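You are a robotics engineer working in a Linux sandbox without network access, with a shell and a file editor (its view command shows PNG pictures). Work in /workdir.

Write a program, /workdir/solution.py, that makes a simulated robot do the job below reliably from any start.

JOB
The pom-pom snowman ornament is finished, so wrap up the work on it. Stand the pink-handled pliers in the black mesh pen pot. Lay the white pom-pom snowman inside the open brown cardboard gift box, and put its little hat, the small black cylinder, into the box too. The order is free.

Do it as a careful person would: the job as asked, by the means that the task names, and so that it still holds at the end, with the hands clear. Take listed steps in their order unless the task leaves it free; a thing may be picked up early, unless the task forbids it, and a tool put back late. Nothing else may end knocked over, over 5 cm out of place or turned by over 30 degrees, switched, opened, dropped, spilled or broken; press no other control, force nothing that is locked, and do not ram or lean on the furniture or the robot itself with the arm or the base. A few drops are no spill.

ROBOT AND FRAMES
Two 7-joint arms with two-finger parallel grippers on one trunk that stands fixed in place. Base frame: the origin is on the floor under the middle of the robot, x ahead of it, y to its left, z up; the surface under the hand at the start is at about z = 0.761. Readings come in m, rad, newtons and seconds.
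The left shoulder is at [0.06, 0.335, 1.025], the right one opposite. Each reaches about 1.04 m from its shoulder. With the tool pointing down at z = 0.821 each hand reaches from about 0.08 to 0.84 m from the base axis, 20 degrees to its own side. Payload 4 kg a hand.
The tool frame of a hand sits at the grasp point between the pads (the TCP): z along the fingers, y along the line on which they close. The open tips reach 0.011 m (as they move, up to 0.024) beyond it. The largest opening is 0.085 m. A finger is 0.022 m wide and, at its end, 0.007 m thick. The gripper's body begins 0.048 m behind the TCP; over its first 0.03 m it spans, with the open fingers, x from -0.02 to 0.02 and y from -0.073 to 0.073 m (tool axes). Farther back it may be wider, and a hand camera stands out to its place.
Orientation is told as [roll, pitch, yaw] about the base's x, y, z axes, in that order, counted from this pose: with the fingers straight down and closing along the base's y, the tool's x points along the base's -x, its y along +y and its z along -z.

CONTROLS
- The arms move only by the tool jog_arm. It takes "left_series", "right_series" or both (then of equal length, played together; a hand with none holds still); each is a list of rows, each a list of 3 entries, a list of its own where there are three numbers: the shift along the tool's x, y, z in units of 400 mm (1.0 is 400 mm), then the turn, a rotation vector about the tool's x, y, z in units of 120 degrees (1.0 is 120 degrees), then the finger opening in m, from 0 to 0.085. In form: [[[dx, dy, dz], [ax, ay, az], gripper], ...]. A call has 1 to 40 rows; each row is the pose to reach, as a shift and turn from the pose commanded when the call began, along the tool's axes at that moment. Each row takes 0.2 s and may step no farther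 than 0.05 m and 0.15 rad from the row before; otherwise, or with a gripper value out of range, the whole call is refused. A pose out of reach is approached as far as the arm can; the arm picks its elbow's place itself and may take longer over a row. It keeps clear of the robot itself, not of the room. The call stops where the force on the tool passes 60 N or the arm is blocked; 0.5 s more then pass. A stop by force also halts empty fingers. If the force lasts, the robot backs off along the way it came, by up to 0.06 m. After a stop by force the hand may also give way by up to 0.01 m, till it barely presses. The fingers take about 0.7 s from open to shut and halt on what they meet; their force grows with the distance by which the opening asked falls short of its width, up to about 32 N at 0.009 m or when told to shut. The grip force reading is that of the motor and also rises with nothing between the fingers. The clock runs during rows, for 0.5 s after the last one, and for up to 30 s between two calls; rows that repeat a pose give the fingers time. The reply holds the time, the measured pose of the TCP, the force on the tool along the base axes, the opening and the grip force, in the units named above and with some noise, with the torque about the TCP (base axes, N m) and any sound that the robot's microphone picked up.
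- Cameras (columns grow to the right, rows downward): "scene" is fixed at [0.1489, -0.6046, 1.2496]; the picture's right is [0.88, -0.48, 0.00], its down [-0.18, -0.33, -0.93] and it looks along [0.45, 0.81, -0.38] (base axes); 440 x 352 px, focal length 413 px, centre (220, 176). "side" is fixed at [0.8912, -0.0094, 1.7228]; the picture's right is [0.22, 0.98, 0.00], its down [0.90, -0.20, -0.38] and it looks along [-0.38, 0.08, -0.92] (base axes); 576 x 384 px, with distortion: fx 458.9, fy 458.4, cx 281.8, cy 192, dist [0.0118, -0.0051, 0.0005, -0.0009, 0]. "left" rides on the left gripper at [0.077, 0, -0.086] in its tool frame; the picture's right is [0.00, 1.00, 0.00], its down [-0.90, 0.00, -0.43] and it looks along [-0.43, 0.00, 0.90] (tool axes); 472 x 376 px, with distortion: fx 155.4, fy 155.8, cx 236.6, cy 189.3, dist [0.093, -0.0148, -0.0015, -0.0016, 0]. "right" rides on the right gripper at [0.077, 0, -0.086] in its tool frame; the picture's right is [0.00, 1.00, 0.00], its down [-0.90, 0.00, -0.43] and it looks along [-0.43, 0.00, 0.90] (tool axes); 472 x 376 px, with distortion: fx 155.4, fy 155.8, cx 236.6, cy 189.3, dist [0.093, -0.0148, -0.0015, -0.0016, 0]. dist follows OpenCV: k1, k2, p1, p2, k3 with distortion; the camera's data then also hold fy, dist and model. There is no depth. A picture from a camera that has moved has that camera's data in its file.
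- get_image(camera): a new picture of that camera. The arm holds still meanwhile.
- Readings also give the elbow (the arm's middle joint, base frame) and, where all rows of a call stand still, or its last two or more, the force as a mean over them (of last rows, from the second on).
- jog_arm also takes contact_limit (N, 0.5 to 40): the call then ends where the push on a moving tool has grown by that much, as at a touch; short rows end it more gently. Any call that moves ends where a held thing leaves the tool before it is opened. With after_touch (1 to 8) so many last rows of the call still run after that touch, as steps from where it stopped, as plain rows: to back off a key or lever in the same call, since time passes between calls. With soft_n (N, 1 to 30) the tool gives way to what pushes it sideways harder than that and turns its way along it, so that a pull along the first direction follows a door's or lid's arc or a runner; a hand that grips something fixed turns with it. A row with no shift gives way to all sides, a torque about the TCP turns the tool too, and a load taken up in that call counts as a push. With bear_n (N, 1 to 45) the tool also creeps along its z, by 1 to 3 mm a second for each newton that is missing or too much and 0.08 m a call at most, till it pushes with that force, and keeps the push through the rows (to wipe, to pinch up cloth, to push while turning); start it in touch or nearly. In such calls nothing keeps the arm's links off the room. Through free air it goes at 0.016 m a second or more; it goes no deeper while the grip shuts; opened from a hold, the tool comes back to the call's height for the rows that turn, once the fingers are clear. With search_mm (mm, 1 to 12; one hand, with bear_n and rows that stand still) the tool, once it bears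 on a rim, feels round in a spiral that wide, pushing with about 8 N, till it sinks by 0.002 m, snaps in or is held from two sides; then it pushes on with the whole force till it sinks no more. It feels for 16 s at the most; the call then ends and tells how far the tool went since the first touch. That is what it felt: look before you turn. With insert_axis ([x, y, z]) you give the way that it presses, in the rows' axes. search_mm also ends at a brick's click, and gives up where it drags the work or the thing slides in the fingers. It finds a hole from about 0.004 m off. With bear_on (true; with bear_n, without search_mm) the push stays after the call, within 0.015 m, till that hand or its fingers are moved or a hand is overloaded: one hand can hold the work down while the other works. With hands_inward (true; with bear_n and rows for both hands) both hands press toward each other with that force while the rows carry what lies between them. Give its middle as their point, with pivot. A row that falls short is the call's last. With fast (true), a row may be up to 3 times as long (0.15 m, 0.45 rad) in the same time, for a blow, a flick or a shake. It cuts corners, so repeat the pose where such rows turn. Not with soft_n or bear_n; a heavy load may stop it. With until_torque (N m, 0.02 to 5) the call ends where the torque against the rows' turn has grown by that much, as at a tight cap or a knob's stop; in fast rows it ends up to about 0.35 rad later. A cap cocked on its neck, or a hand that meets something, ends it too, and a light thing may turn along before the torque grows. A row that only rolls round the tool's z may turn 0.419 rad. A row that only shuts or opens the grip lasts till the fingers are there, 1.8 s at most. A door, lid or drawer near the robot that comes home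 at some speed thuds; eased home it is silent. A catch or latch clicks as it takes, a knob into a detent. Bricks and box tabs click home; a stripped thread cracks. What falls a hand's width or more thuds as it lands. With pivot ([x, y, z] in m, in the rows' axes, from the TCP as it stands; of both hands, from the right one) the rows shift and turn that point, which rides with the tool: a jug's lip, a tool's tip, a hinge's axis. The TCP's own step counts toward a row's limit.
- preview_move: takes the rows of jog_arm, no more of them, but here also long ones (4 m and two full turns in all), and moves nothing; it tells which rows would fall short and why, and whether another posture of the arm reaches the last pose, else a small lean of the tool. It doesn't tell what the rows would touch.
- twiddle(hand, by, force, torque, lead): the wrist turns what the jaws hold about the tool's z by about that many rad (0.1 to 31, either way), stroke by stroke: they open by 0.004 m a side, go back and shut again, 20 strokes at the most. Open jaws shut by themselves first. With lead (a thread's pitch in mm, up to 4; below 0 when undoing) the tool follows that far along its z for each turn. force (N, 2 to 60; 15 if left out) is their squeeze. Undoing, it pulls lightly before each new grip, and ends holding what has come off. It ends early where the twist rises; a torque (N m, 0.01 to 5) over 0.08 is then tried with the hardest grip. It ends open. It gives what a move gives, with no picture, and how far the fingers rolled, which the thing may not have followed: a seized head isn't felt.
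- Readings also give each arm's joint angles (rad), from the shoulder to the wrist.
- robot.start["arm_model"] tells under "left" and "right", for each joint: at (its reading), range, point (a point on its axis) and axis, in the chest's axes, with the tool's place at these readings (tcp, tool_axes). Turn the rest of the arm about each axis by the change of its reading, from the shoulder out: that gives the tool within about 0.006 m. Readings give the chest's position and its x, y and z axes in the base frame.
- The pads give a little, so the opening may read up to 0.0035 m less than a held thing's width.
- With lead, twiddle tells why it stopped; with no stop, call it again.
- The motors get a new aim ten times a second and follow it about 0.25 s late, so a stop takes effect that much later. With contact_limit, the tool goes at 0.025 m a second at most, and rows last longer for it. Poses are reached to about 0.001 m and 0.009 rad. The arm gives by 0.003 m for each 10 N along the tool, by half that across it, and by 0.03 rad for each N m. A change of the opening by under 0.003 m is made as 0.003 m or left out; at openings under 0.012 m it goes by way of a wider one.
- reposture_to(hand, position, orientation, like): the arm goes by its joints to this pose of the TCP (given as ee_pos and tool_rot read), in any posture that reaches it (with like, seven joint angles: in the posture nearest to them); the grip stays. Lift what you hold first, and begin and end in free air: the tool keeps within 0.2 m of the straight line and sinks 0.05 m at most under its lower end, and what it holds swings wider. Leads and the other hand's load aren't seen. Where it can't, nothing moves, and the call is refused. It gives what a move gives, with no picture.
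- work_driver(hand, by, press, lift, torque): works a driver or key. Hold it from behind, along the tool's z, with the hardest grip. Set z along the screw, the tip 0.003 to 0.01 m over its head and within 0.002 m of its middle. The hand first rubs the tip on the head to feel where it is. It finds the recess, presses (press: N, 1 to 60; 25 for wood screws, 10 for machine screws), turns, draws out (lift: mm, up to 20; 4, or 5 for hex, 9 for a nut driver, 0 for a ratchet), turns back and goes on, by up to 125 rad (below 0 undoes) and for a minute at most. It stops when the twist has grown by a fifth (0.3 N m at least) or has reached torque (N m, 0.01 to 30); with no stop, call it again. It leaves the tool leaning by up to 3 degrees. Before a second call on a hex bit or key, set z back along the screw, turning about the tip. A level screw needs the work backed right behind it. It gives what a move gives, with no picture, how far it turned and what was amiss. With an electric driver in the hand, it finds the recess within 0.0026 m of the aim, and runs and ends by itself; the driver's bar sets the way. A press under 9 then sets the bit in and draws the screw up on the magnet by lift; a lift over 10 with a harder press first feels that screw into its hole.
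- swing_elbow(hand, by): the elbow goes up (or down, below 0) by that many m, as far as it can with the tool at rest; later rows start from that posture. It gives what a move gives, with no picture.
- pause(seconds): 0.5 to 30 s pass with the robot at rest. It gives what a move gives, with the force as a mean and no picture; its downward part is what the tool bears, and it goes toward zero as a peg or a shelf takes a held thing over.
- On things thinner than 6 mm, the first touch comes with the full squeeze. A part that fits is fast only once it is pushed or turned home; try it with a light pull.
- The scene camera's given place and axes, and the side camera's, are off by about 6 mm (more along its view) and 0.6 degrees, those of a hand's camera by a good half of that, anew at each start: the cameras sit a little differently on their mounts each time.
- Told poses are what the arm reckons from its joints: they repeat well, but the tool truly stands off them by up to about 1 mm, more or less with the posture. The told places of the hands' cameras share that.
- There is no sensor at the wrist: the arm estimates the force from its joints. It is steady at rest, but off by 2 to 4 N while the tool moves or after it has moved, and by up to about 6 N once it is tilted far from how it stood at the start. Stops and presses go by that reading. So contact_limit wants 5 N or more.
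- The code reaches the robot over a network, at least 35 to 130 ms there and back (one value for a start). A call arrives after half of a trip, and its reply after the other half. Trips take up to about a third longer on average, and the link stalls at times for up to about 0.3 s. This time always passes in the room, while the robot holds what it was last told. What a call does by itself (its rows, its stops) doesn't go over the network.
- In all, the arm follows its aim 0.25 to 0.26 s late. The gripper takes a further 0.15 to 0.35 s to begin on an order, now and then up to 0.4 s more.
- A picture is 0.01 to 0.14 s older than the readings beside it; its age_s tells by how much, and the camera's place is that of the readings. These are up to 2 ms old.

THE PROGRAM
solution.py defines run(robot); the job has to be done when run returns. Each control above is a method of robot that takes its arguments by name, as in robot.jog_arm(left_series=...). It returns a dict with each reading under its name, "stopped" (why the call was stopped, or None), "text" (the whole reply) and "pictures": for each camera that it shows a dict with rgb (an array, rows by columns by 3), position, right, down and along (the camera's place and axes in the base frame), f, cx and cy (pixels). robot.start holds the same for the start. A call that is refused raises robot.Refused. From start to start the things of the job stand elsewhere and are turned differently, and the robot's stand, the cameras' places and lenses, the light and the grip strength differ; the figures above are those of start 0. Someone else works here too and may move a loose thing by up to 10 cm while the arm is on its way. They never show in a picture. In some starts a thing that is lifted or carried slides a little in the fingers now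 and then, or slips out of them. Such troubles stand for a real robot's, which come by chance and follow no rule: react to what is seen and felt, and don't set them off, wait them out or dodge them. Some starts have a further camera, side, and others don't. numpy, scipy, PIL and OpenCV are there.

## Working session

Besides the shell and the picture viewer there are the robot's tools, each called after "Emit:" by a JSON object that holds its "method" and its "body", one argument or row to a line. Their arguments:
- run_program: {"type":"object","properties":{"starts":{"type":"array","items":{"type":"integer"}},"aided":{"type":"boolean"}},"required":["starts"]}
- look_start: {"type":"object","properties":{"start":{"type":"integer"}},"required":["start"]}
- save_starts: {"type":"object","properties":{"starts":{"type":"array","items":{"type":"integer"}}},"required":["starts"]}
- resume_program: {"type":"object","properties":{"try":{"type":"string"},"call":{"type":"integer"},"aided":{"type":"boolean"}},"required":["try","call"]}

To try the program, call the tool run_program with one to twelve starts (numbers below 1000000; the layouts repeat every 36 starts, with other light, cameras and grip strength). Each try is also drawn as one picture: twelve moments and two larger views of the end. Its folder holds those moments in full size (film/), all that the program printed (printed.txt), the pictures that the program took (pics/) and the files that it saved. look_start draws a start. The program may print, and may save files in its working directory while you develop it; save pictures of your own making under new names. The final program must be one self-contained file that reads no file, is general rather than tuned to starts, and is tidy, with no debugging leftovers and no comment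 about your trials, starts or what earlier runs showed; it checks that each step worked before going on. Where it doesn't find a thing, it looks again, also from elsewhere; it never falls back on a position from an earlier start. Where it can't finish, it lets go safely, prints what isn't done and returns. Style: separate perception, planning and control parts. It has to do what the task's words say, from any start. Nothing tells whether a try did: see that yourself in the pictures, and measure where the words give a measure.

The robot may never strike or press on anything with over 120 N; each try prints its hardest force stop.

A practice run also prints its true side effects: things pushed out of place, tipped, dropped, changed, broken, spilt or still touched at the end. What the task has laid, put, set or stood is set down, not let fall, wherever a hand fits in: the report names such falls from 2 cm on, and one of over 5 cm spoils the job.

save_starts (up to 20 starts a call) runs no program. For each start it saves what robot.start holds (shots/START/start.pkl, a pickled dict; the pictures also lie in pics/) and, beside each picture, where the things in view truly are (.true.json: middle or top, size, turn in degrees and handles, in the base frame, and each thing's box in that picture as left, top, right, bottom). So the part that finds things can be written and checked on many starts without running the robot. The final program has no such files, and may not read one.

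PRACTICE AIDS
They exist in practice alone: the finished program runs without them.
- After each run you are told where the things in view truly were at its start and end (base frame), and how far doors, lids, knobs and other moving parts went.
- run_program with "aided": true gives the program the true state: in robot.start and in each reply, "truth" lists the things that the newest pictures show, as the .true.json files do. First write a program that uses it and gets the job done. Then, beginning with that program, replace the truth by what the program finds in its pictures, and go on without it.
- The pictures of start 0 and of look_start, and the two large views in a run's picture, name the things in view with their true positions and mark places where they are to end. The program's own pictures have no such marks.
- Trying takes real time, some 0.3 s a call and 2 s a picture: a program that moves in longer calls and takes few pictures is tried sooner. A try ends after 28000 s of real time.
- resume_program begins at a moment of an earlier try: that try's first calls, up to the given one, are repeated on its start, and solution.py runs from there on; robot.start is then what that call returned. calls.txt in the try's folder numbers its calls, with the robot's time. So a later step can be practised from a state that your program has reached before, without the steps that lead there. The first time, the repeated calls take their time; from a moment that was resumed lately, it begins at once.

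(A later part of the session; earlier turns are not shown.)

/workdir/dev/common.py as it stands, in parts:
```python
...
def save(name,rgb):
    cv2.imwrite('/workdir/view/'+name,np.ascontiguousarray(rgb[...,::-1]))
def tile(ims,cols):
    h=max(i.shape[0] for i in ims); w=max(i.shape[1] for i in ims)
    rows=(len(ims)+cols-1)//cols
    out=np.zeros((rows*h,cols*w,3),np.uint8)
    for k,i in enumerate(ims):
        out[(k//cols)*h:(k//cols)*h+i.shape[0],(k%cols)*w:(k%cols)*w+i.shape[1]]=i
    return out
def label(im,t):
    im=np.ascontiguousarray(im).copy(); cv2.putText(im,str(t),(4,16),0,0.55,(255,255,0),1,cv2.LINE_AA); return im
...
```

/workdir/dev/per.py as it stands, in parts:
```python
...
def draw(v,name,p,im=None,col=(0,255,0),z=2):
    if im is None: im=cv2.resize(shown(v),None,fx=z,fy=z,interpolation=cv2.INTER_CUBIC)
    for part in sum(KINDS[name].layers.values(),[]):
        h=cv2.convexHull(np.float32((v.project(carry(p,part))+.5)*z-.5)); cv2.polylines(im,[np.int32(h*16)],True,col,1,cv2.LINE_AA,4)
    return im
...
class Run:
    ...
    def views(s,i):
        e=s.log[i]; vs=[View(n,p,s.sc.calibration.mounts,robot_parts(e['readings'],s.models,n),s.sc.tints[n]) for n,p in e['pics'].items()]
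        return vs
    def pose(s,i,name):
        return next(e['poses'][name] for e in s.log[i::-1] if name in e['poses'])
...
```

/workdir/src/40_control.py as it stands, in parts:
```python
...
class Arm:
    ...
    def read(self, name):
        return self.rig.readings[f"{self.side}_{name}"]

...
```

```bash
cd /workdir && cat runs/044_start302/calls.log | sed -n 120,215p | cut -c1-220
```

```text
179 pick l 3 G [677, 29, 782] [0, -21, -1] q [0.5, 1.0, 0.0, 1.3, 0.3, 0.6, 2.4] F [0, 0, 2] w 0.07 0.1  
   look 39 ['left'] 
181 pick l 1  [678, 30, 788] [-1, -21, -1] q [0.5, 0.9, 0.0, 1.3, 0.3, 0.6, 2.4] F [-2, 2, 5] w 0.0512 23.2  
182 pick/rise l 6  [677, 29, 827] [0, -21, -1] q [0.5, 0.9, -0.0, 1.3, 0.3, 0.7, 2.4] F [2, -1, -1] w 0.036 0.1 stopped in row 3 (left hand): the held thing left the tool; the commanded pose is now the measured one 
183 recover l 1  [677, 29, 827] [0, -21, -1] q [0.5, 0.9, -0.0, 1.3, 0.3, 0.7, 2.4] F [1, -1, -1] w 0.018 0.1  
186 recover/rise l 7  [677, 29, 952] [0, -21, -1] q [0.5, 0.8, -0.1, 1.1, 0.3, 1.0, 2.5] F [-1, 1, 1] w 0.018 0.1  
   look 40 ['left', 'scene', 'side'] 
      search pliers 3 views ([734, 19, 766], 'tilt', 0, 'agree 0.66', '') true [0, 0, 0]
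      plan pliers ('left', 70, 'tilt', 28) 1.2s
193 pick l 2  [682, 22, 946] [0, -28, -10] q [0.5, 0.7, -0.1, 1.3, 0.4, 0.7, 2.5] F [2, 1, -1] w 0.07 0.1  
   look 41 ['left'] 
      plan pliers ('left', 70, 'tilt', 28) 0.8s
195 pick l 2  [677, 21, 901] [0, -28, -10] q [0.5, 0.7, -0.1, 1.4, 0.4, 0.6, 2.5] F [0, 1, -1] w 0.07 0.1  
   look 42 ['left'] 
197 pick l 3  [678, 21, 843] [0, -28, -10] q [0.5, 0.8, -0.0, 1.4, 0.4, 0.5, 2.4] F [1, 0, -1] w 0.07 0.0  
   look 43 ['left'] 
198 pick l 1  [677, 22, 838] [0, -28, -10] q [0.5, 0.8, -0.0, 1.4, 0.4, 0.5, 2.4] F [1, 1, -2] w 0.07 0.0  
201 pick l 3 G [677, 21, 783] [0, -28, -10] q [0.6, 0.9, 0.1, 1.5, 0.4, 0.3, 2.4] F [1, 0, 1] w 0.07 0.2  
   look 44 ['left'] 
202 pick l 1  [677, 20, 784] [0, -28, -10] q [0.6, 0.9, 0.1, 1.5, 0.4, 0.3, 2.4] F [2, 0, 3] w 0.0532 23.8  
204 pick/rise l 7  [678, 22, 906] [0, -28, -10] q [0.5, 0.7, -0.1, 1.4, 0.4, 0.6, 2.5] F [0, 0, -3] w 0.0488 23.7  
   look 45 ['left'] load pliers seen True merit 0.66 slid 42 d[117, -16, 66] [5, 61, 4]
206 recover/rise l 6  [677, 21, 967] [0, -28, -10] q [0.5, 0.7, -0.1, 1.3, 0.4, 0.8, 2.6] F [0, 0, 0] w 0.036 0.2 stopped in row 4 (left hand): the held thing left the tool; the commanded pose is now the measured one 
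208 recover l 1  [677, 21, 967] [0, -28, -10] q [0.5, 0.7, -0.1, 1.3, 0.4, 0.8, 2.6] F [0, -1, 0] w 0.018 0.1  
   look 46 ['left', 'scene', 'side'] 
      UNCONFIRMED box sight 0.94 agree 0.89 shift 64
      search box 3 views ([748, -127, 796], 'tilt', 0, 'agree 0.89', '') true [0, 0, 0]
      search pliers 3 views ([720, 13, 766], 'tilt', 0, 'agree 0.56', '') true [0, 0, 0]
      plan pliers ('left', 70, 'tilt', 14) 0.7s
218 pick l 22  [739, -6, 945] [0, 14, 133] q [0.4, 1.1, 0.2, 0.4, -0.3, 1.4, 0.4] F [-2, 0, 1] w 0.0704 0.0  
   look 47 ['left'] 
      plan pliers ('left', 70, 'tilt', 14) 0.9s
221 pick l 2  [741, -9, 899] [0, 14, 133] q [0.5, 1.1, 0.2, 0.5, -0.3, 1.3, 0.5] F [-1, 0, -1] w 0.0704 0.1  
   look 48 ['left'] 
222 pick l 3  [740, -7, 842] [0, 14, 133] q [0.5, 1.1, 0.2, 0.7, -0.3, 1.2, 0.5] F [1, -1, 1] w 0.0704 0.0  
   look 49 ['left'] 
223 pick l 1  [740, -7, 837] [0, 14, 133] q [0.5, 1.1, 0.2, 0.6, -0.3, 1.2, 0.5] F [0, -1, 1] w 0.0704 0.1  
226 pick l 3 G [739, -7, 782] [0, 14, 133] q [0.5, 1.2, 0.2, 0.7, -0.3, 1.0, 0.5] F [1, -1, 1] w 0.0704 0.1  
   look 50 ['left'] 
228 pick l 1  [739, -8, 783] [0, 14, 133] q [0.5, 1.2, 0.2, 0.7, -0.3, 1.0, 0.5] F [1, -2, 3] w 0.054 23.9  
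231 pick/rise l 7  [739, -8, 906] [0, 14, 133] q [0.5, 1.1, 0.2, 0.5, -0.3, 1.3, 0.5] F [-1, -1, -1] w 0.054 23.9  
   look 51 ['left'] load pliers seen True merit 0.78 slid 0 d[0, 0, 0] [0, 0, 0]
234 place l 7  [700, 231, 967] [0, 39, 169] q [0.3, 0.5, 0.2, 1.7, -0.5, 0.3, 0.4] F [1, 1, -2] w 0.0536 23.3  
   look 52 ['left', 'scene', 'side'] load pliers seen True merit 0.80 slid 0 d[0, 0, 0] [0, 0, 0]
238 place l 8  [818, 210, 1013] [1, 88, 171] q [-0.0, 0.9, -0.2, 1.8, 0.0, -1.1, 0.2] F [0, 0, -3] w 0.0536 23.9  
   look 53 ['left', 'scene', 'side'] load pliers seen True merit 0.79 slid 0 d[0, 0, 0] [0, 0, 0]
241 place l 5  [817, 210, 979] [-1, 89, 169] q [-0.0, 0.9, -0.2, 1.8, 0.0, -1.1, 0.2] F [3, 2, -4] w 0.0536 23.7  
   look 54 ['left'] load pliers seen True merit 0.78 slid 0 d[0, 0, 0] [0, 0, 0]
242 place l 1  [818, 209, 979] [1, 88, 171] q [-0.0, 0.9, -0.2, 1.8, 0.0, -1.1, 0.2] F [2, 2, -5] w 0.0536 24.2  
244 place l 2 G [816, 210, 943] [1, 88, 171] q [-0.0, 1.0, -0.2, 1.8, 0.1, -1.2, 0.2] F [2, 1, -4] w 0.0536 24.4  
   look 55 ['left', 'scene', 'side'] load pliers seen True merit 0.78 slid 0 d[0, 0, 0] [0, 0, 0]
248 place l 3 G [817, 210, 883] [-9, 88, 160] q [0.0, 1.2, -0.2, 1.8, 0.1, -1.3, 0.2] F [2, 2, -5] w 0.0536 24.1  
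   look 56 ['left', 'scene', 'side'] load pliers seen True merit 0.80 slid 0 d[0, 0, 0] [0, 0, 0]
250 place/let_go l 1  [817, 210, 884] [-10, 88, 160] q [0.0, 1.2, -0.2, 1.8, 0.1, -1.3, 0.2] F [2, 1, -4] w 0.072 0.0  
252 place l 7  [719, 228, 887] [-9, 88, 161] q [-0.0, 1.1, -0.2, 2.1, 0.1, -1.6, 0.2] F [-1, 2, -3] w 0.0716 0.1  
254 place/rise l 5  [718, 228, 968] [-8, 88, 162] q [-0.1, 0.9, -0.2, 2.2, 0.1, -1.4, 0.2] F [2, -2, -2] w 0.0716 0.1  
   look 57 ['left', 'scene', 'side'] 
      search pliers 3 views ([816, 214, 833], 'tilt', 121, 'agree 0.81', 'stowed') true [0, 0, 0]
259  l 16  [379, 324, 1339] [1, 35, 178] q [0.1, -0.3, 0.0, 1.3, -0.0, 1.5, 0.0] F [0, 0, -3] w 0.0716 0.1  
```

```bash
cd /workdir && cat src/30_planning.py
```

```text
# ======================================================================================
# Planning
# ======================================================================================

class Terrain:
    """How much room there is around points over a part of the table."""

    STEP = 0.003
    AMPLE = 0.015

    def __init__(self, scene, centre, without=(), reach=0.20):
        self.grid = Grid.around(centre, reach, reach / 100)
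        heights, self.clutter, self.bare = scene.heights(self.grid, without)
        layers = [np.uint8(heights > z) for z in np.arange(TABLE_Z, SAFE_Z + 0.02, self.STEP)]
        inside, outside = ([cv2.distanceTransform(layer ^ flip, cv2.DIST_L2, 5) for layer in layers] for flip in (0, 1))
        self.rooms = np.minimum(np.subtract(outside, inside) * self.grid.cell - self.grid.cell / 2, self.AMPLE)

    def room(self, points):
        """For each set of points, their least level distance from anything that stands about as high."""
        layers = np.clip((points[..., 2] - TABLE_Z) // self.STEP - 1, 0, len(self.rooms) - 1).astype(int)
        return self.rooms[(layers, *self.grid.index(points))].min(axis=-1)

    def crowding(self, poses, points):
        """For each pose of some points, a cost that grows as their room shrinks."""
        room = in_batches(self.room, poses, points)
        return np.where(room > -0.002, ((self.AMPLE - room) / 0.005) ** 2, np.inf)

    def litter(self, points):
        """For each set of points, the share that lies over thin clutter."""
        return self.clutter[self.grid.index(points)].mean(axis=-1)

    def is_bare(self, points):
        """For each set of points, whether all lie over the bare table."""
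        return self.bare[self.grid.index(points)].all(axis=-1)


@dataclass(frozen=True)
class Grip:
    """One way of holding a thing: the openings, and how far the fingertips pass the point held."""
    ready: float
    shut: float
    held: float
    release: float
    depth: float
    widths: tuple               # the readings that go with a sound hold
    drift: float = np.inf       # a change of the reading from which on the thing has shifted badly
    makeshift: bool = False     # whether it serves only to move the thing to a better place on the table


HAT_GRIP = Grip(ready=0.048, shut=0.012, held=0.023, release=0.032, depth=0.002, widths=(0.017, 0.034), drift=0.001)
BODY_GRIP = Grip(ready=0.066, shut=0.022, held=0.022, release=0.058, depth=0.008, widths=(0.015, 0.050))
HEAD_GRIP = Grip(ready=0.056, shut=0.016, held=0.016, release=0.048, depth=0.007, widths=(0.010, 0.042))
HANDLES_GRIP = Grip(ready=0.070, shut=0.036, held=0.053, release=0.072, depth=0.012, widths=(0.042, 0.060))
TIGHT_HANDLES_GRIP = replace(HANDLES_GRIP, ready=0.063)
JOINT_GRIP = Grip(ready=0.040, shut=0.006, held=0.020, release=0.040, depth=0.010, widths=(0.013, 0.030),
                  makeshift=True)
ONE_HANDLE_GRIP = Grip(ready=0.026, shut=0.002, held=0.010, release=0.026, depth=0.010, widths=(0.005, 0.018),
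                       makeshift=True)


@dataclass
class Grasp:
    side: str
    grip: Grip
    in_hand: np.ndarray     # the thing's pose in the tool frame

    def tool(self, pose):
        """The tool pose that goes with a pose of the thing."""
        return pose @ np.linalg.inv(self.in_hand)


def fingertips(opening):
    half = opening / 2
    return cuboid((-0.011, 0.011), (-half - 0.007, -half, half, half + 0.007), (tip_reach(opening),))


def off_the_table(tools, grip):
    """Tool poses, raised so far that the fingertips at most brush the table as they shut."""
    tips = np.r_[fingertips(grip.ready), fingertips(grip.held)]
    return raised(tools, np.maximum(TABLE_Z - 0.0015 - lowest(tools, tips), 0))


def pinch(points, rotations, grip):
    """Tool poses that have points between the pads."""
    return off_the_table(frame(points, rotations) @ frame((grip.depth - tip_reach(grip.held)) * UP), grip)


def hat_grasps(kind, pose):
    """From any side; beside a wall the pads may have to stand off its middle."""
    yaw, pitch, roll = combinations(np.arange(0, 360, 15), np.arange(-48, 49, 8), (-8, 0, 8)).T * DEG
    rotations, costs = hand_down(yaw, pitch, roll), (pitch / (25 * DEG)) ** 2 + (roll / (6 * DEG)) ** 2
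    for offset in (0.0, -0.006, 0.006):
        yield (HAT_GRIP, pinch(pose[:3, 3] + offset * level(yaw), rotations, HAT_GRIP), costs + (offset / 0.002) ** 2)


def snowman_grasps(kind, pose):
    for grip, centre, widest, cost in zip((BODY_GRIP, HEAD_GRIP), carry(pose, BALL_CENTRES), (40, 30), (0, 5)):
        way, skew, pitch, roll = combinations((0, 180), np.arange(-widest, widest + 1, 10),
                                              np.arange(-48, 49, 8), (-20, -10, 0, 10, 20)).T * DEG
        yield (grip, pinch(centre, hand_down(heading(pose[:3, 0]) + way + skew, pitch, roll), grip),
               cost + (skew / (35 * DEG)) ** 2 + (skew / (35 * DEG)) ** 8
               + (pitch / (25 * DEG)) ** 2 + (roll / (15 * DEG)) ** 2)


def pliers_grasps(kind, pose):
    """Across both handles, best with the camera away from the jaws; or across the joint, which shuts them."""
    bank = np.arcsin(pose[2, 1]) * np.sign(pose[2, 2])
    axes = yaw_pitch_roll(heading(pose[:3, 0]), 0, bank * (abs(bank) > 12 * DEG))
    for grip, best, offsets, cost in ((HANDLES_GRIP, 0.113, np.arange(-0.018, 0.023, 0.005), 0),
                                      (TIGHT_HANDLES_GRIP, 0.113, np.arange(-0.018, 0.023, 0.005), 2),
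                                      (JOINT_GRIP, 0.036, (-0.005, 0.0), 0)):
        grip = replace(grip, ready=grip.ready + kind.spread * (best + PLIERS_PIVOT[0] + 0.011))
        if grip.ready > FULL_OPENING:
            continue
        offset, way, skew, slope = combinations(offsets, (1, -1), np.array([-8, 0, 8]) * DEG,
                                                np.arange(-35, 36, 7) * DEG).T
        rotations = axes @ hand_down(np.arccos(-way) + skew, -way * slope)
        yield (grip, pinch(carry(pose, np.outer(best + offset, [-1, 0, 0])), rotations, grip),
               cost + (offset / 0.012) ** 2 + (skew / (6 * DEG)) ** 2 + 4 * (way < 0)
               + (slope / (20 * DEG)) ** 2 + (slope / (30 * DEG)) ** 6)
    yield from one_handle_grasps(kind, pose)


def one_handle_grasps(kind, pose):
    """The last resort: these need little room, and serve to lift the pliers out of a tight spot."""
    way, skew, pitch, roll = combinations((0, 180), (-24, -12, 0, 12, 24), np.arange(-32, 57, 8),
                                          (-16, -8, 0, 8, 16)).T * DEG
    costs = 30 + (skew / (8 * DEG)) ** 2 + (pitch / (15 * DEG)) ** 2 + (roll / (8 * DEG)) ** 2
    for line, k in itertools.product(carry(pose, handle_lines(kind.spread)), (2, 3, 4)):
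        rotations = hand_down(heading(line[k + 1] - line[k - 1]) + way + skew, pitch, roll)
        yield ONE_HANDLE_GRIP, pinch(line[k], rotations, ONE_HANDLE_GRIP), costs + 2 * k


GRASPS = {"hat": hat_grasps, "snowman": snowman_grasps, "pliers": pliers_grasps}


def strain(model, tools, rise=0.075):
    """A cost for poses near the arm's limits; the hand has to come straight down onto them over some height."""
    stretch = np.maximum(model.stretch(tools), model.stretch(raised(tools, rise)))
    twist, flex, roll = np.abs([model.wrist_angles(raised(tools, height)) for height in (0.0, 0.16)]).max(axis=0)
    crossing = -np.sign(model.shoulder[1]) * tools[..., 1, 3]
    wrist_height = model.wrist(tools)[..., 2] + model.shoulder[2] - TABLE_Z
    cost = (ramp(stretch, 0.69, 0.73) + 3 * ramp(stretch, 0.38, 0.27) + ramp(roll, 2.3, 3.0)
            + 4 * ramp(twist, 0.9, 1.5) + 4 * ramp(crossing, 0.0, 0.5) + 4 * ramp(wrist_height, 0.15, 0.10))
    possible = (stretch < model.STRETCH) & (stretch > 0.27) & (roll < 2.88) & (flex < 1.95) & (wrist_height > 0.10)
    return np.where(possible, cost, np.inf)


def pick_costs(terrain, tools, grip):
    """How near the hand comes to other things on the way in and while it shuts."""
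    swept = np.concatenate([hand_points(opening, 0.007) for opening in np.linspace(grip.ready, grip.held, 3)])
    span = np.linspace(grip.held / 2, grip.ready / 2 + 0.007, 8)
    floor = cuboid(np.linspace(-0.012, 0.012, 9), np.r_[-span, span], (tip_reach(grip.held),))
    low_tips = lowest(tools, fingertips(grip.held)) < TABLE_Z + 0.008
    costs = terrain.crowding(tools, swept) + 40 * low_tips * terrain.litter(carry(tools, floor))
    return np.where(lowest(tools, np.concatenate(WRIST_PARTS)) > TABLE_Z + 0.010, costs, np.inf)


def cheapest_reachable(model, tools, costs):
    """The cost and pose of the best of some poses for which the arm has a posture."""
    for k in np.argsort(costs)[:12]:
        if np.isfinite(costs[k]) and model.solve(tools[k]) is not None:
            return costs[k], tools[k]
    return np.inf, None


class BoxSetDowns:
    """Ways to set the hat or the snowman down on the floor of the box."""

    INNER = BOX_SIZE[:2] / 2 - BOX_WALL
    MARGIN = 0.005
    FALL = 0.013        # the most that a thing may sink when it is let go

    def __init__(self, scene, name):
        self.name, self.box, kind = name, scene.poses["box"], KINDS[name]
        self.terrain = Terrain(scene, self.box[:3, 3], without=(name, "box"))
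        self.neighbour = next((carry(np.linalg.inv(self.box) @ scene.poses[other], KINDS[other].points)
                               for other in ("hat", "snowman") if other != name and scene.is_stowed(other)), None)
        rolls = (-14, -7, 0, 7, 14) if name == "hat" else (-30, -20, -10, 0, 10, 20, 30)
        yaw, pitch, roll, gap = (combinations(np.arange(0, 360, 10), (-14, -7, 0, 7, 14), rolls, (0, 4, 8, 11))
                                 * [DEG, DEG, DEG, 0.001]).T
        poses = frame(rotation=yaw_pitch_roll(yaw, pitch, roll))
        poses = raised(poses, BOX_FLOOR + 0.001 + gap - lowest(poses, kind.points))
        fall = carry(poses, kind.points.mean(axis=0, keepdims=True))[:, 0, 2] - BOX_FLOOR - kind.rest
        costs = (fall / 0.008) ** 2 + (pitch / (20 * DEG)) ** 2 + (roll / (max(rolls) * DEG)) ** 2
        self.poses, self.costs = poses[fall < self.FALL], costs[fall < self.FALL]

    def _bounds(self, points):
        """Between which places a set of points can be shifted in the box without touching a wall."""
        deep = (points[..., 2] < BOX_SIZE[2] + 0.002)[..., None]
        return np.stack([-self.INNER - np.where(deep, points[..., :2], np.inf).min(axis=1),
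                         self.INNER - np.where(deep, points[..., :2], -np.inf).max(axis=1)], axis=1)

    def _place_costs(self, poses):
        """The hat goes toward a corner, so that the snowman finds room beside it."""
        if self.name == "hat":
            centres, radii = poses[:, None, :3, 3], HAT_RADIUS
            costs = (self.INNER - HAT_RADIUS - np.abs(centres[:, 0, :2])) @ [1 / 0.02, 1 / 0.003]
        else:
            centres, radii, costs = carry(poses, BALL_CENTRES), BALL_RADII, 0
        if self.neighbour is None:
            return costs + np.zeros(len(poses))
        outline = cv2.convexHull(np.float32(self.neighbour[:, :2]))[::2, 0]
        gaps = np.linalg.norm(centres[:, :, None, :2] - outline, axis=-1).min(axis=-1) - radii
        return costs + np.maximum(0.002 - gaps, 0).sum(axis=-1) / 0.003

    def best(self, model, grasp):
        near = model.stretch(self.box @ grasp.tool(self.poses)) < model.STRETCH + 0.02
        poses, costs = self.poses[near], self.costs[near]
        hand = hand_points(grasp.grip.release, 0.012)
        outline = np.r_[carry(np.linalg.inv(grasp.in_hand), hand), KINDS[self.name].points[::2]]
        low, high = in_batches(self._bounds, np.float32(poses), np.float32(outline)).swapaxes(0, 1)
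        slack = np.minimum((high - low) / 2, self.MARGIN)
        costs += (((self.MARGIN - slack) / 0.002) ** 2).sum(axis=1)
        keep = [k for k in np.argsort(costs)[:600] if slack[k].min() > -0.001]
        if not keep:
            return np.inf, None
        shares = combinations((0.5, 0, 1), (0.5, 0, 1))[:, None]
        spots = (low + slack)[keep] * (1 - shares) + (high - slack)[keep] * shares
        poses = shifted(poses[keep], np.dstack([spots, np.zeros(spots.shape[:2])])).reshape(-1, 4, 4)
        tools = self.box @ grasp.tool(poses)
        costs = (costs[keep] + 0.2 * np.abs(shares - 0.5).sum(axis=-1)).ravel()
        costs += self._place_costs(poses) + strain(model, tools)
        keep = np.argsort(costs)[:150]
        return cheapest_reachable(model, tools[keep], costs[keep] + self.terrain.crowding(tools[keep], hand))


def face_to_hand(poses, grasp):
    """Poses of the pliers, turned over if they were lying on their other face when they were taken."""
    return poses @ frame(rotation=turn([np.pi * (grasp.in_hand[2, 2] > 0), 0, 0]))


def drawn_back(tools):
    """Tool poses with the fingers drawn out from around the standing pliers, and no lower than before."""
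    return shifted(tools, np.maximum(-0.10 * tools[..., :3, 2], [-np.inf, -np.inf, 0]))


class PotSetDowns:
    """Ways to stand the pliers in the pot: jaws on its floor, handles leaning a little away from the hand."""

    REACH = 1.0     # farther out, the shoulder hardly bears a level hand

    def __init__(self, scene, name):
        pot = scene.poses["pot"][:3, 3]
        self.terrain = Terrain(scene, pot, without=(name,), reach=0.45)
        nearest = min(np.linalg.norm((pot - model.shoulder)[:2]) for model in scene.models.values())
        self.reach = max(self.REACH, nearest + 0.01)
        toward, slant, drop = combinations(np.arange(0, 360, 10) * DEG, np.array([0, 6, 11, 16]) * DEG,
                                           (0.0, 0.005, 0.010)).T
        foot = np.minimum(0.018 - (POT_HEIGHT - POT_FLOOR) * np.tan(slant), 0)
        self.poses = frame(pot + foot[:, None] * level(toward) + np.outer(POT_FLOOR + 0.001 + drop, UP),
                           yaw_pitch_roll(toward + np.pi, np.pi / 2 - slant, 0))
        self.costs = ((slant - 6 * DEG) / (5 * DEG)) ** 2 + (drop / 0.006) ** 2

    def best(self, model, grasp):
        if np.linalg.norm(grasp.in_hand[:3, 3]) < POT_HEIGHT - 0.02:
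            return np.inf, None
        tools = grasp.tool(face_to_hand(self.poses, grasp))
        outward = tools[:, :3, 3] - model.shoulder
        sideways = wrap(heading(tools[:, :3, 2]) - heading(outward))
        costs = self.costs + (sideways / (45 * DEG)) ** 2 + strain(model, tools, rise=0.12)
        costs[np.linalg.norm(outward[:, :2], axis=1) > self.reach] = np.inf
        hand = hand_points(grasp.grip.release, 0.007)
        costs += np.maximum(self.terrain.crowding(tools, hand), self.terrain.crowding(drawn_back(tools), hand))
        return cheapest_reachable(model, tools, costs)


class TableSetDowns:
    """Ways to lay a thing down on a free part of the table, from where it is easy to take on to its container."""

    def __init__(self, scene, name):
        kind, container = KINDS[name], scene.poses[CONTAINERS[name]][:3, 3]
        self.name, here = name, carry(scene.poses[name], kind.middle)
        self.terrain = Terrain(scene, here, without=(name,), reach=0.36)
        steps = np.arange(-0.24, 0.25, 0.03)
        x, y, yaw = combinations(steps, steps, np.arange(0, 360, 30) * DEG).T
        places = np.c_[here[0] + x, here[1] + y, np.full(len(x), TABLE_Z + kind.rest + 0.002)]
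        poses = frame(places, yaw_pitch_roll(yaw, 0, 0)) @ frame(-kind.middle * [1, 1, 0])
        model = min(scene.models.values(), key=lambda model: np.linalg.norm(model.shoulder - container))
        costs, forms = np.hypot(x, y) / 0.05, (kind, scene.kinds[name])
        for form in forms:
            grip, tools, efforts = next(GRASPS[name](form, poses[0]))
            onward = poses @ np.linalg.inv(poses[0]) @ tools[np.argmin(efforts)]
            costs += (3 * strain(model, onward) + self.terrain.crowding(poses, form.points[::8])
                      + self.terrain.crowding(onward, 1.15 * hand_points(grip.ready, 0.012)))
        below = carry(poses, np.concatenate([form.points[::8] for form in forms]))
        usable = np.isfinite(costs) & self.terrain.is_bare(below) & (self.terrain.litter(below) == 0)
        self.poses, self.costs = poses[usable], costs[usable] / len(forms)

    def best(self, model, grasp):
        tools = off_the_table(grasp.tool(face_to_hand(self.poses, grasp)), grasp.grip)
        hand = hand_points(grasp.grip.ready, 0.012)
        return cheapest_reachable(model, tools, self.costs + strain(model, tools) + self.terrain.crowding(tools, hand))


SET_DOWNS = {"box": BoxSetDowns, "pot": PotSetDowns}


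def plan_grasp(scene, name, sides, set_downs):
    """The grasp that is best for picking a thing up and setting it down again, or None."""
    pose = scene.poses[name]
    terrain = Terrain(scene, carry(pose, KINDS[name].middle), without=(name,))
    astride = scene.kinds[name].spread and terrain.room(carry(pose, KINDS[name].points)) < -0.006
    options = []
    for grip, tools, costs in GRASPS[name](scene.kinds[name], pose):
        if grip.makeshift and not isinstance(set_downs, TableSetDowns):
            continue
        if astride and grip != ONE_HANDLE_GRIP:
            continue    # shutting the pliers would clamp what stands between their handles
        costs = costs + pick_costs(terrain, tools, grip)
        for side in sides:
            totals = costs + strain(scene.models[side], tools)
            options += [(totals[k], side, grip, tools[k]) for k in np.flatnonzero(np.isfinite(totals))]
    best, best_cost, easiest, tried = None, np.inf, np.inf, set()
    for cost, side, grip, tool in sorted(options, key=lambda option: option[0]):
        grasp = Grasp(side, grip, np.linalg.inv(tool) @ pose)
        alike = (side, grip, *grasp.in_hand[:3, 2:].round(3).ravel() + 0.0)
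        if best and (cost + easiest > best_cost + 1.5 or len(tried) > 30):
            break
        if alike in tried or scene.models[side].solve(tool) is None:
            continue
        tried.add(alike)
        set_down_cost = set_downs.best(scene.models[side], grasp)[0]
        easiest = min(easiest, set_down_cost)
        if cost + set_down_cost < best_cost:
            best, best_cost = grasp, cost + set_down_cost
    return best


def over(model, tool, outline, height):
    """The pose straight over a tool pose at which hand and load are above a height."""
    return model.within_reach(raised(tool, max(height - lowest(tool, outline), 0)))


def lookout(model, tool, outline, height):
    """A pose on the way to a set-down from which the hand's camera sees the container past the load."""
    ahead = heading(tool[:3, 2])
    excess = np.arccos(np.clip(-tool[2, 2], -1, 1)) - 40 * DEG
    if excess > 10 * DEG:
        tipped = frame(tool[:3, 3] - 0.12 * level(ahead), lean(-excess, ahead) @ tool[:3, :3])
        if model.solve(tipped := over(model, tipped, outline, height)) is not None:
            return tipped
    return over(model, tool, outline, height)


def park_pose(model, work):
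    """Where an idle hand is out of the other's way and out of the cameras' sight."""
    side = np.sign(model.shoulder[1])
    place = np.array([0.38, side * np.clip(side * work[1] + 0.45, 0.2, 0.48), 1.34])
    return frame(place, hand_down(heading(place - model.shoulder), 35 * DEG))


def survey_poses(model, centre):
    """Two viewpoints from which a hand's camera sees the table around a place."""
    side, ahead = np.sign(model.shoulder[1]), heading(centre - model.shoulder)
    foot = model.shoulder * [1, 1, 0]
    return [frame(foot + 0.52 * level(ahead + side * 15 * DEG) + 1.05 * UP,
                  lean(15 * DEG, ahead - side * 45 * DEG) @ hand_down(ahead - side * 90 * DEG)),
            frame(foot + 0.66 * level(ahead) + 1.02 * UP, hand_down(ahead, 35 * DEG))]


def close_viewpoints(model, centre):
    """Viewpoints around a place, for what the survey leaves hidden."""
    ahead = heading(centre - model.shoulder)
    for forward, across, facing in ((-0.08, 0, 0), (0, 0.16, -90), (0, -0.16, 90), (-0.26, 0, 0), (0.10, 0, 0)):
        place = (centre + forward * level(ahead) + across * level(ahead + np.pi / 2)) * [1, 1, 0] + 1.0 * UP
        poses = [frame(place, lean(tilt * DEG, ahead) @ hand_down(ahead + facing * DEG)) for tilt in range(0, 50, 10)]
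        yield next((pose for pose in poses if model.stretch(pose) < model.STRETCH), model.within_reach(poses[-1]))
```

```bash
cd /workdir && cat dev/per.py | head -80
```

```text
import sys,glob,time,pickle
sys.path.insert(0,'/workdir/dev')
from common import save,tile,label
import common
for f in sorted(glob.glob('/workdir/src/[0-3]*.py')): exec(compile(open(f).read(),f,'exec'))
np.set_printoptions(precision=1,suppress=True,linewidth=220)
_vi=View.__init__
def _vinit(s,name,p,*a):
    _vi(s,name,p,*a); K=np.array([[s.focal[0],0,s.centre[0]],[0,s.focal[1],s.centre[1]],[0,0,1]]); s.rgb=cv2.undistort(p['rgb'],K,np.array(p.get('dist',np.zeros(5)),float))
View.__init__=_vinit
def logs():
    return sorted(glob.glob('/workdir/runs/007_start1/log.pkl')+glob.glob('/workdir/runs/007_start18/log.pkl')+glob.glob('/workdir/runs/008*/log.pkl'))
def load_views(path):
    L=pickle.load(open(path,'rb')); st=L['start']
    models={s:Kinematics(st,s) for s in SIDES}
    cal=Calibration(st['pictures']); mounts=cal.mounts
    views=[]; tints={n:[] for n in st['pictures']}
    for n,p in st['pictures'].items():
        v=View(n,p,mounts,robot_parts(st,models,n),tints[n]); v.tag='start'; views.append(v)
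    for e in L['log']:
        v=View(e['cam'],e['pic'],mounts,robot_parts(e['readings'],models,e['cam']),tints[e['cam']]); v.tag=e['tag']; v.truth=e['truth']; views.append(v)
    return views,cal,L['log'][-1]['truth']
def shown(v):
    im=v.rgb.copy()
    im[~v.clear]=im[~v.clear]*0.7+np.array([0,0,70])
    return im
NAMES={'box':'gift box','pot':'pen pot','pliers':'cutting pliers','snowman':'pom-pom snowman','hat':'toy hat crown','yarn':'yarn ball'}
def true_pose(name,T):
    t=T[NAMES[name]]; c=np.array(t['centre']); k=KINDS[name]
    yaw=t.get('yaw',0)*DEG if name in('box','pliers') else 0
    if name=='snowman':
        yaw=(20 if abs(T['glue gun']['yaw']-48)<10 else -25)*DEG if 'glue gun' in T else 20*DEG
        c=c-0.018*level(yaw)
    if name=='pliers': c=c+0.078*level(yaw)+0.0098*level(yaw-np.pi/2)
    return frame([c[0],c[1],TABLE_Z+k.rest],turn(yaw*UP))
def err(name,p,T):
    t=true_pose(name,T); m=[-0.12,0,0] if name=='pliers' else [0,0,0]
    d=(carry(p,m)-carry(t,m))
    if name in('pliers','snowman','box'): d=d@t[:3,:3]
    a=wrap(heading(p[:3,0])-heading(t[:3,0]))
    if name=='box': a=wrap(2*a)/2
    return np.r_[d[:2]*1e3,a/DEG]
def draw(v,name,p,im=None,col=(0,255,0),z=2):
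    if im is None: im=cv2.resize(shown(v),None,fx=z,fy=z,interpolation=cv2.INTER_CUBIC)
    for part in sum(KINDS[name].layers.values(),[]):
        h=cv2.convexHull(np.float32((v.project(carry(p,part))+.5)*z-.5)); cv2.polylines(im,[np.int32(h*16)],True,col,1,cv2.LINE_AA,4)
    return im
def crop(v,name,p,size=(240,200),z=2,im=None):
    c=(v.project(carry(p,KINDS[name].middle))+.5)*z
    return cv2.getRectSubPix(draw(v,name,p,z=z) if im is None else im,size,np.clip(c,0,2000).tolist())
def load_scene(path,upto=None):
    L=pickle.load(open(path,'rb')); st=L['start']
    sc=Scene(st['pictures'],{s:Kinematics(st,s) for s in SIDES})
    for v in sc.add(st['pictures'],st): v.tag='start'
    for e in L['log']:
        if upto and not upto(e): break
        sc.add({e['cam']:e['pic']},e['readings'])[0].tag=e['tag']
    return sc,L['log'][-1]['truth'],L
def hmap(sc,grid,without):
    h,c,b=sc.heights(grid,without)
    im=cv2.applyColorMap(np.uint8(np.clip((h-TABLE_Z)/0.11,0,1)*255),cv2.COLORMAP_TURBO)[...,::-1].copy(); im[h==0]=255; im[(c>0)&(h==0)]=90
    return im[::-1,::-1]
class Run:
    def __init__(s,name,calibrate=6):
        L=pickle.load(open(f'/workdir/runs/{name}/log.pkl','rb')); s.name=name; s.log=L['log']; s.start=L['start']
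        s.models={k:Kinematics(s.start,k) for k in SIDES}; s.sc=Scene(s.log[0]['pics'],s.models)
        for e in s.log[:calibrate]: s.sc.add(e['pics'],e['readings'])
    def views(s,i):
        e=s.log[i]; vs=[View(n,p,s.sc.calibration.mounts,robot_parts(e['readings'],s.models,n),s.sc.tints[n]) for n,p in e['pics'].items()]
        return vs
    def pose(s,i,name):
        return next(e['poses'][name] for e in s.log[i::-1] if name in e['poses'])
def gray(a): return np.uint8(np.dstack([np.clip(a,0,1)]*3)*255)
def around(v,point,im,half=0.075,size=160):
    c=v.project(np.array(point)); r=half*v.scale(np.array(point)); k=size/2/r
    return cv2.warpAffine(im,np.array([[k,0,size/2-k*c[0]],[0,k,size/2-k*c[1]]]),(size,size),flags=cv2.INTER_CUBIC)
```

```bash
cd /workdir && ls runs/044_start302/ && ls runs/044_start302/pics | sed -n 55,100p | tr '\n' ' '; cat runs/044_start302/printed.txt | head -20
```

```text
calls.log
calls.txt
fault.log
film
film.png
log.pkl
pics
printed.txt
solution.py
056_right.json 056_right.png 060_right.json 060_right.png 062_right.json 062_right.png 067_right.json 067_right.png 068_scene.json 068_scene.png 069_side.json 069_side.png 072_right.json 072_right.png 074_right.json 074_right.png 077_right.json 077_right.png 080_right.json 080_right.png 084_right.json 084_right.png 086_right.json 086_right.png 087_scene.json 087_scene.png 088_side.json 088_side.png 090_right.json 090_right.png 092_right.json 092_right.png 096_right.json 096_right.png 098_right.json 098_right.png 103_right.json 103_right.png 104_scene.json 104_scene.png 105_side.json 105_side.png 110_left.json 110_left.png 112_left.json 112_left.png Setback with the hat: the cameras show the hat out of place.
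Setback with the pliers: the left hand did not get through (stopped in row 6 (left hand): the held thing left the tool; the commanded pose is now the measured one).
Setback with the pliers: the left hand did not get through (stopped in row 3 (left hand): the held thing left the tool; the commanded pose is now the measured one).
Setback with the pliers: no way was found to put the pliers into the pot.
Setback with the pliers: the left hand did not get through (stopped in row 4 (left hand): the held thing left the tool; the commanded pose is now the measured one).
Done: the hat into the box.
Done: the snowman into the box.
Done: the pliers into the pot.
t 259 looks 58 cpu 65 mem 273
```

```bash
cd /workdir && cat > /tmp/a.py <<'E'
exec(open('/workdir/dev/per.py').read())
r=Run('044_start302',5)
ims=[]
for i in (40,41,42,43,44,45,46):
    v=r.views(i)[0]
    im=cv2.resize(v.rgb,None,fx=1,fy=1)
    im=draw(v,'box',r.pose(40,'box'),im=im.copy(),z=1)
    ims.append(label(im,str(i)))
for i in (40,46):
    v=r.views(i)[2]
    im=draw(v,'box',r.pose(40,'box'),im=v.rgb.copy(),z=1)
    ims.append(label(cv2.resize(im[:,52:524],(472,376)),str(i)+' side'))
save('a.png',tile(ims,3))
E
python /tmp/a.py
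```

```text
(no output)
```

View /workdir/view/a.png

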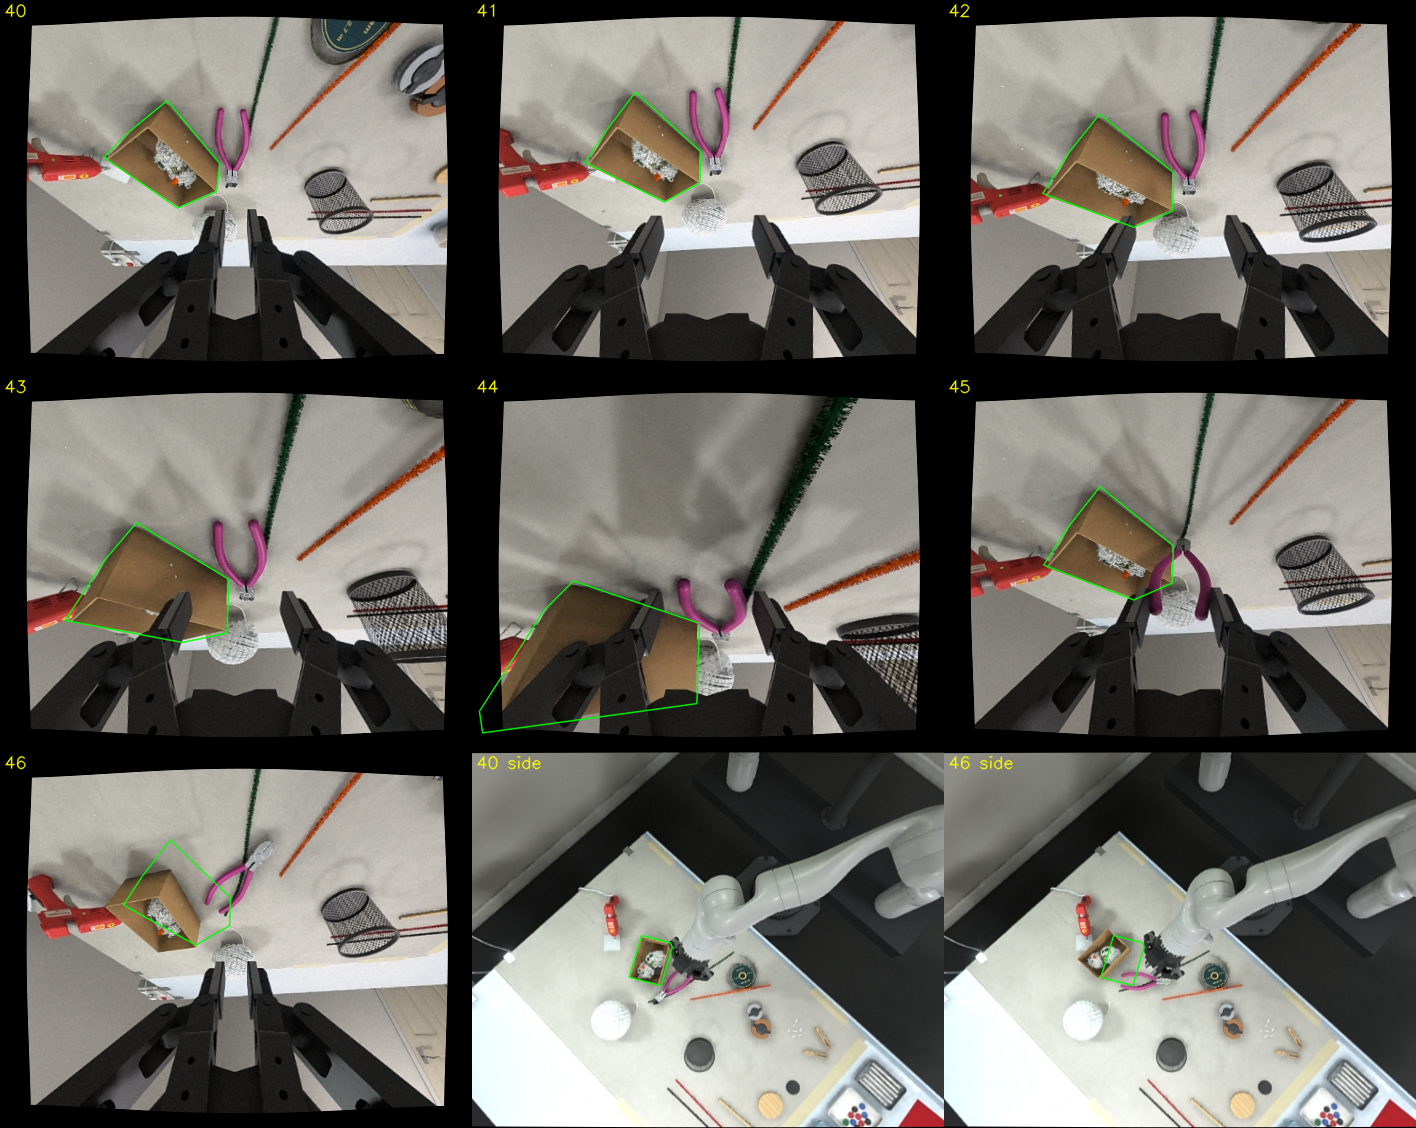

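```bash
cd /workdir && cat dev/hooks.py; grep -n "PLIERS\|def handle_lines" -A0 src/10_geometry.py; sed -n '/^PLIERS_PIVOT/,/^KINDS/p' src/10_geometry.py | head -90
```

```text
# ---- development only ----
import pickle as _pk, copy as _copy, time as _time, traceback as _tb, sys as _sys
import faulthandler as _fh, resource as _rs; _FH=open('fault.log','w'); _fh.enable(_FH); _ST=open('log.stream','wb')
_LOG=[]; _TRUTH={}; _F=open('calls.log','w'); _STATE={'t':0}
_NAMES={'box':'gift box','pot':'pen pot','pliers':'cutting pliers','snowman':'pom-pom snowman','hat':'toy hat crown'}
def _w(*a): print(*a,file=_F,flush=True)
def _r(a,n=0): return np.round(np.array(a,float),n).tolist() if n else np.rint(np.array(a,float)).astype(int).tolist()
def _note(reply):
    for t in reply.get('truth') or []:
        if ('top' in t and t['name']=='gift box') or t['name']=='pipe cleaner': continue
        _TRUTH[t['name']]={k:v for k,v in t.items() if k!='box'}
def _who():
    return '/'.join(f.name for f in _tb.extract_stack() if f.name in('survey','locate','pick','place','recover','lay_down','use','rise','let_go'))
_call=Rig.call
def _logged(self,control,**a):
    r=_call(self,control,**a); _note(r)
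    if control!='get_image':
        h=a.get('hand') or ('left' if 'left_series' in a else 'right'); _STATE['t']=r['t']
        _w('%.0f'%r['t'],_who(),h[0],len(a.get(h+'_series',[])),'G' if 'contact_limit' in a else '',_r(np.array(r[h+'_ee_pos'])*1e3),_r(np.array(r[h+'_tool_rot'])/DEG),'q',_r(r[h+'_joint angles'],1),'F',_r(r[h+'_ft_force']),'w',r[h+'_grip_width'],r[h+'_grasp_force'],r['stopped'] or '',' '.join(l for l in r['text'].split('\n') if 'sound' in l or 'heard' in l or 'short' in l))
    return r
Rig.call=_logged
_add=Scene.add
def _logged_add(self,pictures,readings):
    e=dict(pics={k:dict(v) for k,v in pictures.items()},readings={k:v for k,v in readings.items() if k not in('pictures','truth','text','arm_model')},truth=dict(_TRUTH),tag=_who(),t=_STATE['t'],
           poses=dict(self.poses),load=self.load and dict(vars(self.load)),since=dict(self.since))
    _LOG.append(0); _pk.dump(e,_ST); _ST.flush(); v=_add(self,pictures,readings); s=''
    if self.load:
        d=self.load.in_hand@np.linalg.inv(e['load']['in_hand'])
        k=KINDS[self.load.name]; vs=[View(n,p,self.calibration.mounts,robot_parts(readings,self.models,n),list(self.tints[n])) for n,p in pictures.items() if n==self.load.side]
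        P=tool_pose(readings,self.load.side); s='load %s seen %s merit %.2f slid %.0f d%s %s'%(self.load.name,not self.load.astray,agreement(k,vs,P@self.load.in_hand),1e3*displacement(k,self.load.in_hand,e['load']['in_hand']),_r((self.load.in_hand-e['load']['in_hand'])[:3,3]*1e3),_r(turn_vector(d[:3,:3])/DEG))
    _w('   look',len(_LOG)-1,list(pictures),s); _FH.write('%d %d\n'%(len(_LOG)-1,_rs.getrusage(0).ru_maxrss//1024)); _FH.flush(); return v
Scene.add=_logged_add
_confirm=Scene.confirm
def _logged_confirm(self,name,views):
    b=self.poses[name]; s=self.sight(name,views); ok=_confirm(self,name,views); k=self.kinds[name]
    if not ok:
        n=fit(k,views,b); _w('      UNCONFIRMED',name,'sight %.2f agree %.2f shift %.0f'%(s,agreement(k,views,n),1e3*displacement(k,b,n)))
    return ok
Scene.confirm=_logged_confirm
_search=Scene.search
def _logged_search(self,name):
    ok=_search(self,name); t=_TRUTH.get(_NAMES[name],{}).get('centre',[0,0,0]); p=self.poses.get(name)
    _w('      search',name,len(self.views)-self.since[name],'views',(_r(carry(p,KINDS[name].middle)*1e3),'tilt',_r(np.arccos(np.clip(p[2,2],-1,1))/DEG),'agree %.2f'%agreement(IN_POT[0] if name=='pliers' and self.is_stowed(name) else self.kinds[name],self._best_views(name,p),p),*(['spread',_r(self.kinds[name].spread/DEG)] if self.kinds[name].spread else []),'stowed' if self.is_stowed(name) else '') if ok else 'NOT FOUND','true',_r(np.array(t)*1e3)); return ok
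Scene.search=_logged_search
_plan=plan_grasp
def plan_grasp(scene,name,*a):
    t=_time.process_time(); g=_plan(scene,name,*a)
    _w('      plan',name,g and (g.side,_r(g.grip.ready*1e3),'tilt',_r(np.arccos(min(1,-g.tool(scene.poses[name])[2,2]))/DEG)),'%.1fs'%(_time.process_time()-t)); return g
_run=run; SETBACKS=Setback
def run(robot):
    _note(robot.start); _pk.dump({k:v for k,v in robot.start.items() if k!='pictures'},_ST); pass
    try: _run(robot)
    finally:
        print('t %.0f looks %d cpu %.0f mem %d'%(_STATE['t'],len(_LOG),_time.process_time(),_rs.getrusage(0).ru_maxrss//1024))
23:PLIERS_PIVOT = np.array([-0.0225, 0.0, 0.0])
PLIERS_PIVOT = np.array([-0.0225, 0.0, 0.0])


def frame(position=(0, 0, 0), rotation=np.eye(3)):
    """A pose, or a stack of poses."""
    pose = np.zeros(np.broadcast_shapes(np.shape(position)[:-1], rotation.shape[:-2]) + (4, 4))
    pose[..., :3, :3], pose[..., :3, 3], pose[..., 3, 3] = rotation, position, 1
    return pose


def carry(pose, points):
    """Points of a frame, expressed in its parent; pose may be a stack of poses."""
    moved = np.asarray(points) @ np.swapaxes(pose[..., :3, :3], -1, -2)
    return moved + (pose[:3, 3] if pose.ndim == 2 else pose[:, None, :3, 3])


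def in_batches(measure, poses, points):
    """A measure of some points of a frame in each of many poses, taken a few at a time to spare memory."""
    return np.concatenate([measure(carry(batch, points)) for batch in np.array_split(poses, len(poses) // 64 + 1)])


def shifted(pose, shift):
    return frame(pose[..., :3, 3] + shift, pose[..., :3, :3])


def raised(pose, rise):
    return shifted(pose, np.multiply.outer(rise, UP))


def lowest(pose, points):
    """The height of the lowest of some points of a frame."""
    return (pose[..., 2, :3] @ points.T).min(axis=-1) + pose[..., 2, 3]


def turn(vector):
    return Rotation.from_rotvec(vector).as_matrix()


def yaw_pitch_roll(yaw, pitch, roll):
    return Rotation.from_euler("ZYX", np.stack(np.broadcast_arrays(yaw, pitch, roll), axis=-1)).as_matrix()


def turn_vector(rotation):
    return Rotation.from_matrix(rotation).as_rotvec()


def level(angle):
    """The horizontal unit vector with this heading."""
    return np.stack([np.cos(angle), np.sin(angle), np.zeros_like(angle)], axis=-1)


def heading(vector):
    return np.arctan2(vector[..., 1], vector[..., 0])


def dot(a, b):
    return np.sum(a * b, axis=-1)


def wrap(angle):
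    return (angle + np.pi) % (2 * np.pi) - np.pi


def lean(angle, toward):
    """The turn that swings a downward axis by an angle toward a heading."""
    return turn(angle * level(toward - np.pi / 2))


def hand_down(camera_heading, pitch=0.0, roll=0.0):
    """Tool axes with the fingers down and the camera on the side of a heading; pitch swings them to that side."""
    return yaw_pitch_roll(camera_heading, -pitch, np.pi + roll)


def gap_between(a, b):
    """Distance and angle between two poses."""
    return (np.linalg.norm(a[:3, 3] - b[:3, 3]),
            np.linalg.norm(turn_vector(a[:3, :3].T @ b[:3, :3])))


def combinations(*choices):
    return np.array(list(itertools.product(*choices)), float)


def cuboid(xs, ys, zs):
    return combinations(xs, ys, zs)


def circle(radius, z=0.0, count=24):
    angles = np.linspace(0, 2 * np.pi, count, endpoint=False)
    return np.c_[radius * np.cos(angles), radius * np.sin(angles), np.full(count, z)]
```

```bash
cd /workdir && ls runs | sed 's/_start.*//' | sort | uniq -c | tr '\n' ' '; ls runs/*/log.pkl | wc -l; ls runs/*/calls.log | wc -l; df -h /workdir | tail -1
```

```text
      1 003       1 004       1 005       1 006       3 007      10 008       1 009       6 010       6 011       1 012       1 013       8 014      12 015      10 016       1 017      12 018       3 019      12 020      12 021       1 022      12 023       1 024       1 025       1 026       1 027       1 028      12 029      12 030       1 031      12 032       1 033      12 034       8 035      12 036       2 037       1 038      12 039       1 040       1 041       1 042      12 043      12 044 209
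208
/dev/vda        252G   14G   68G  18% /
```

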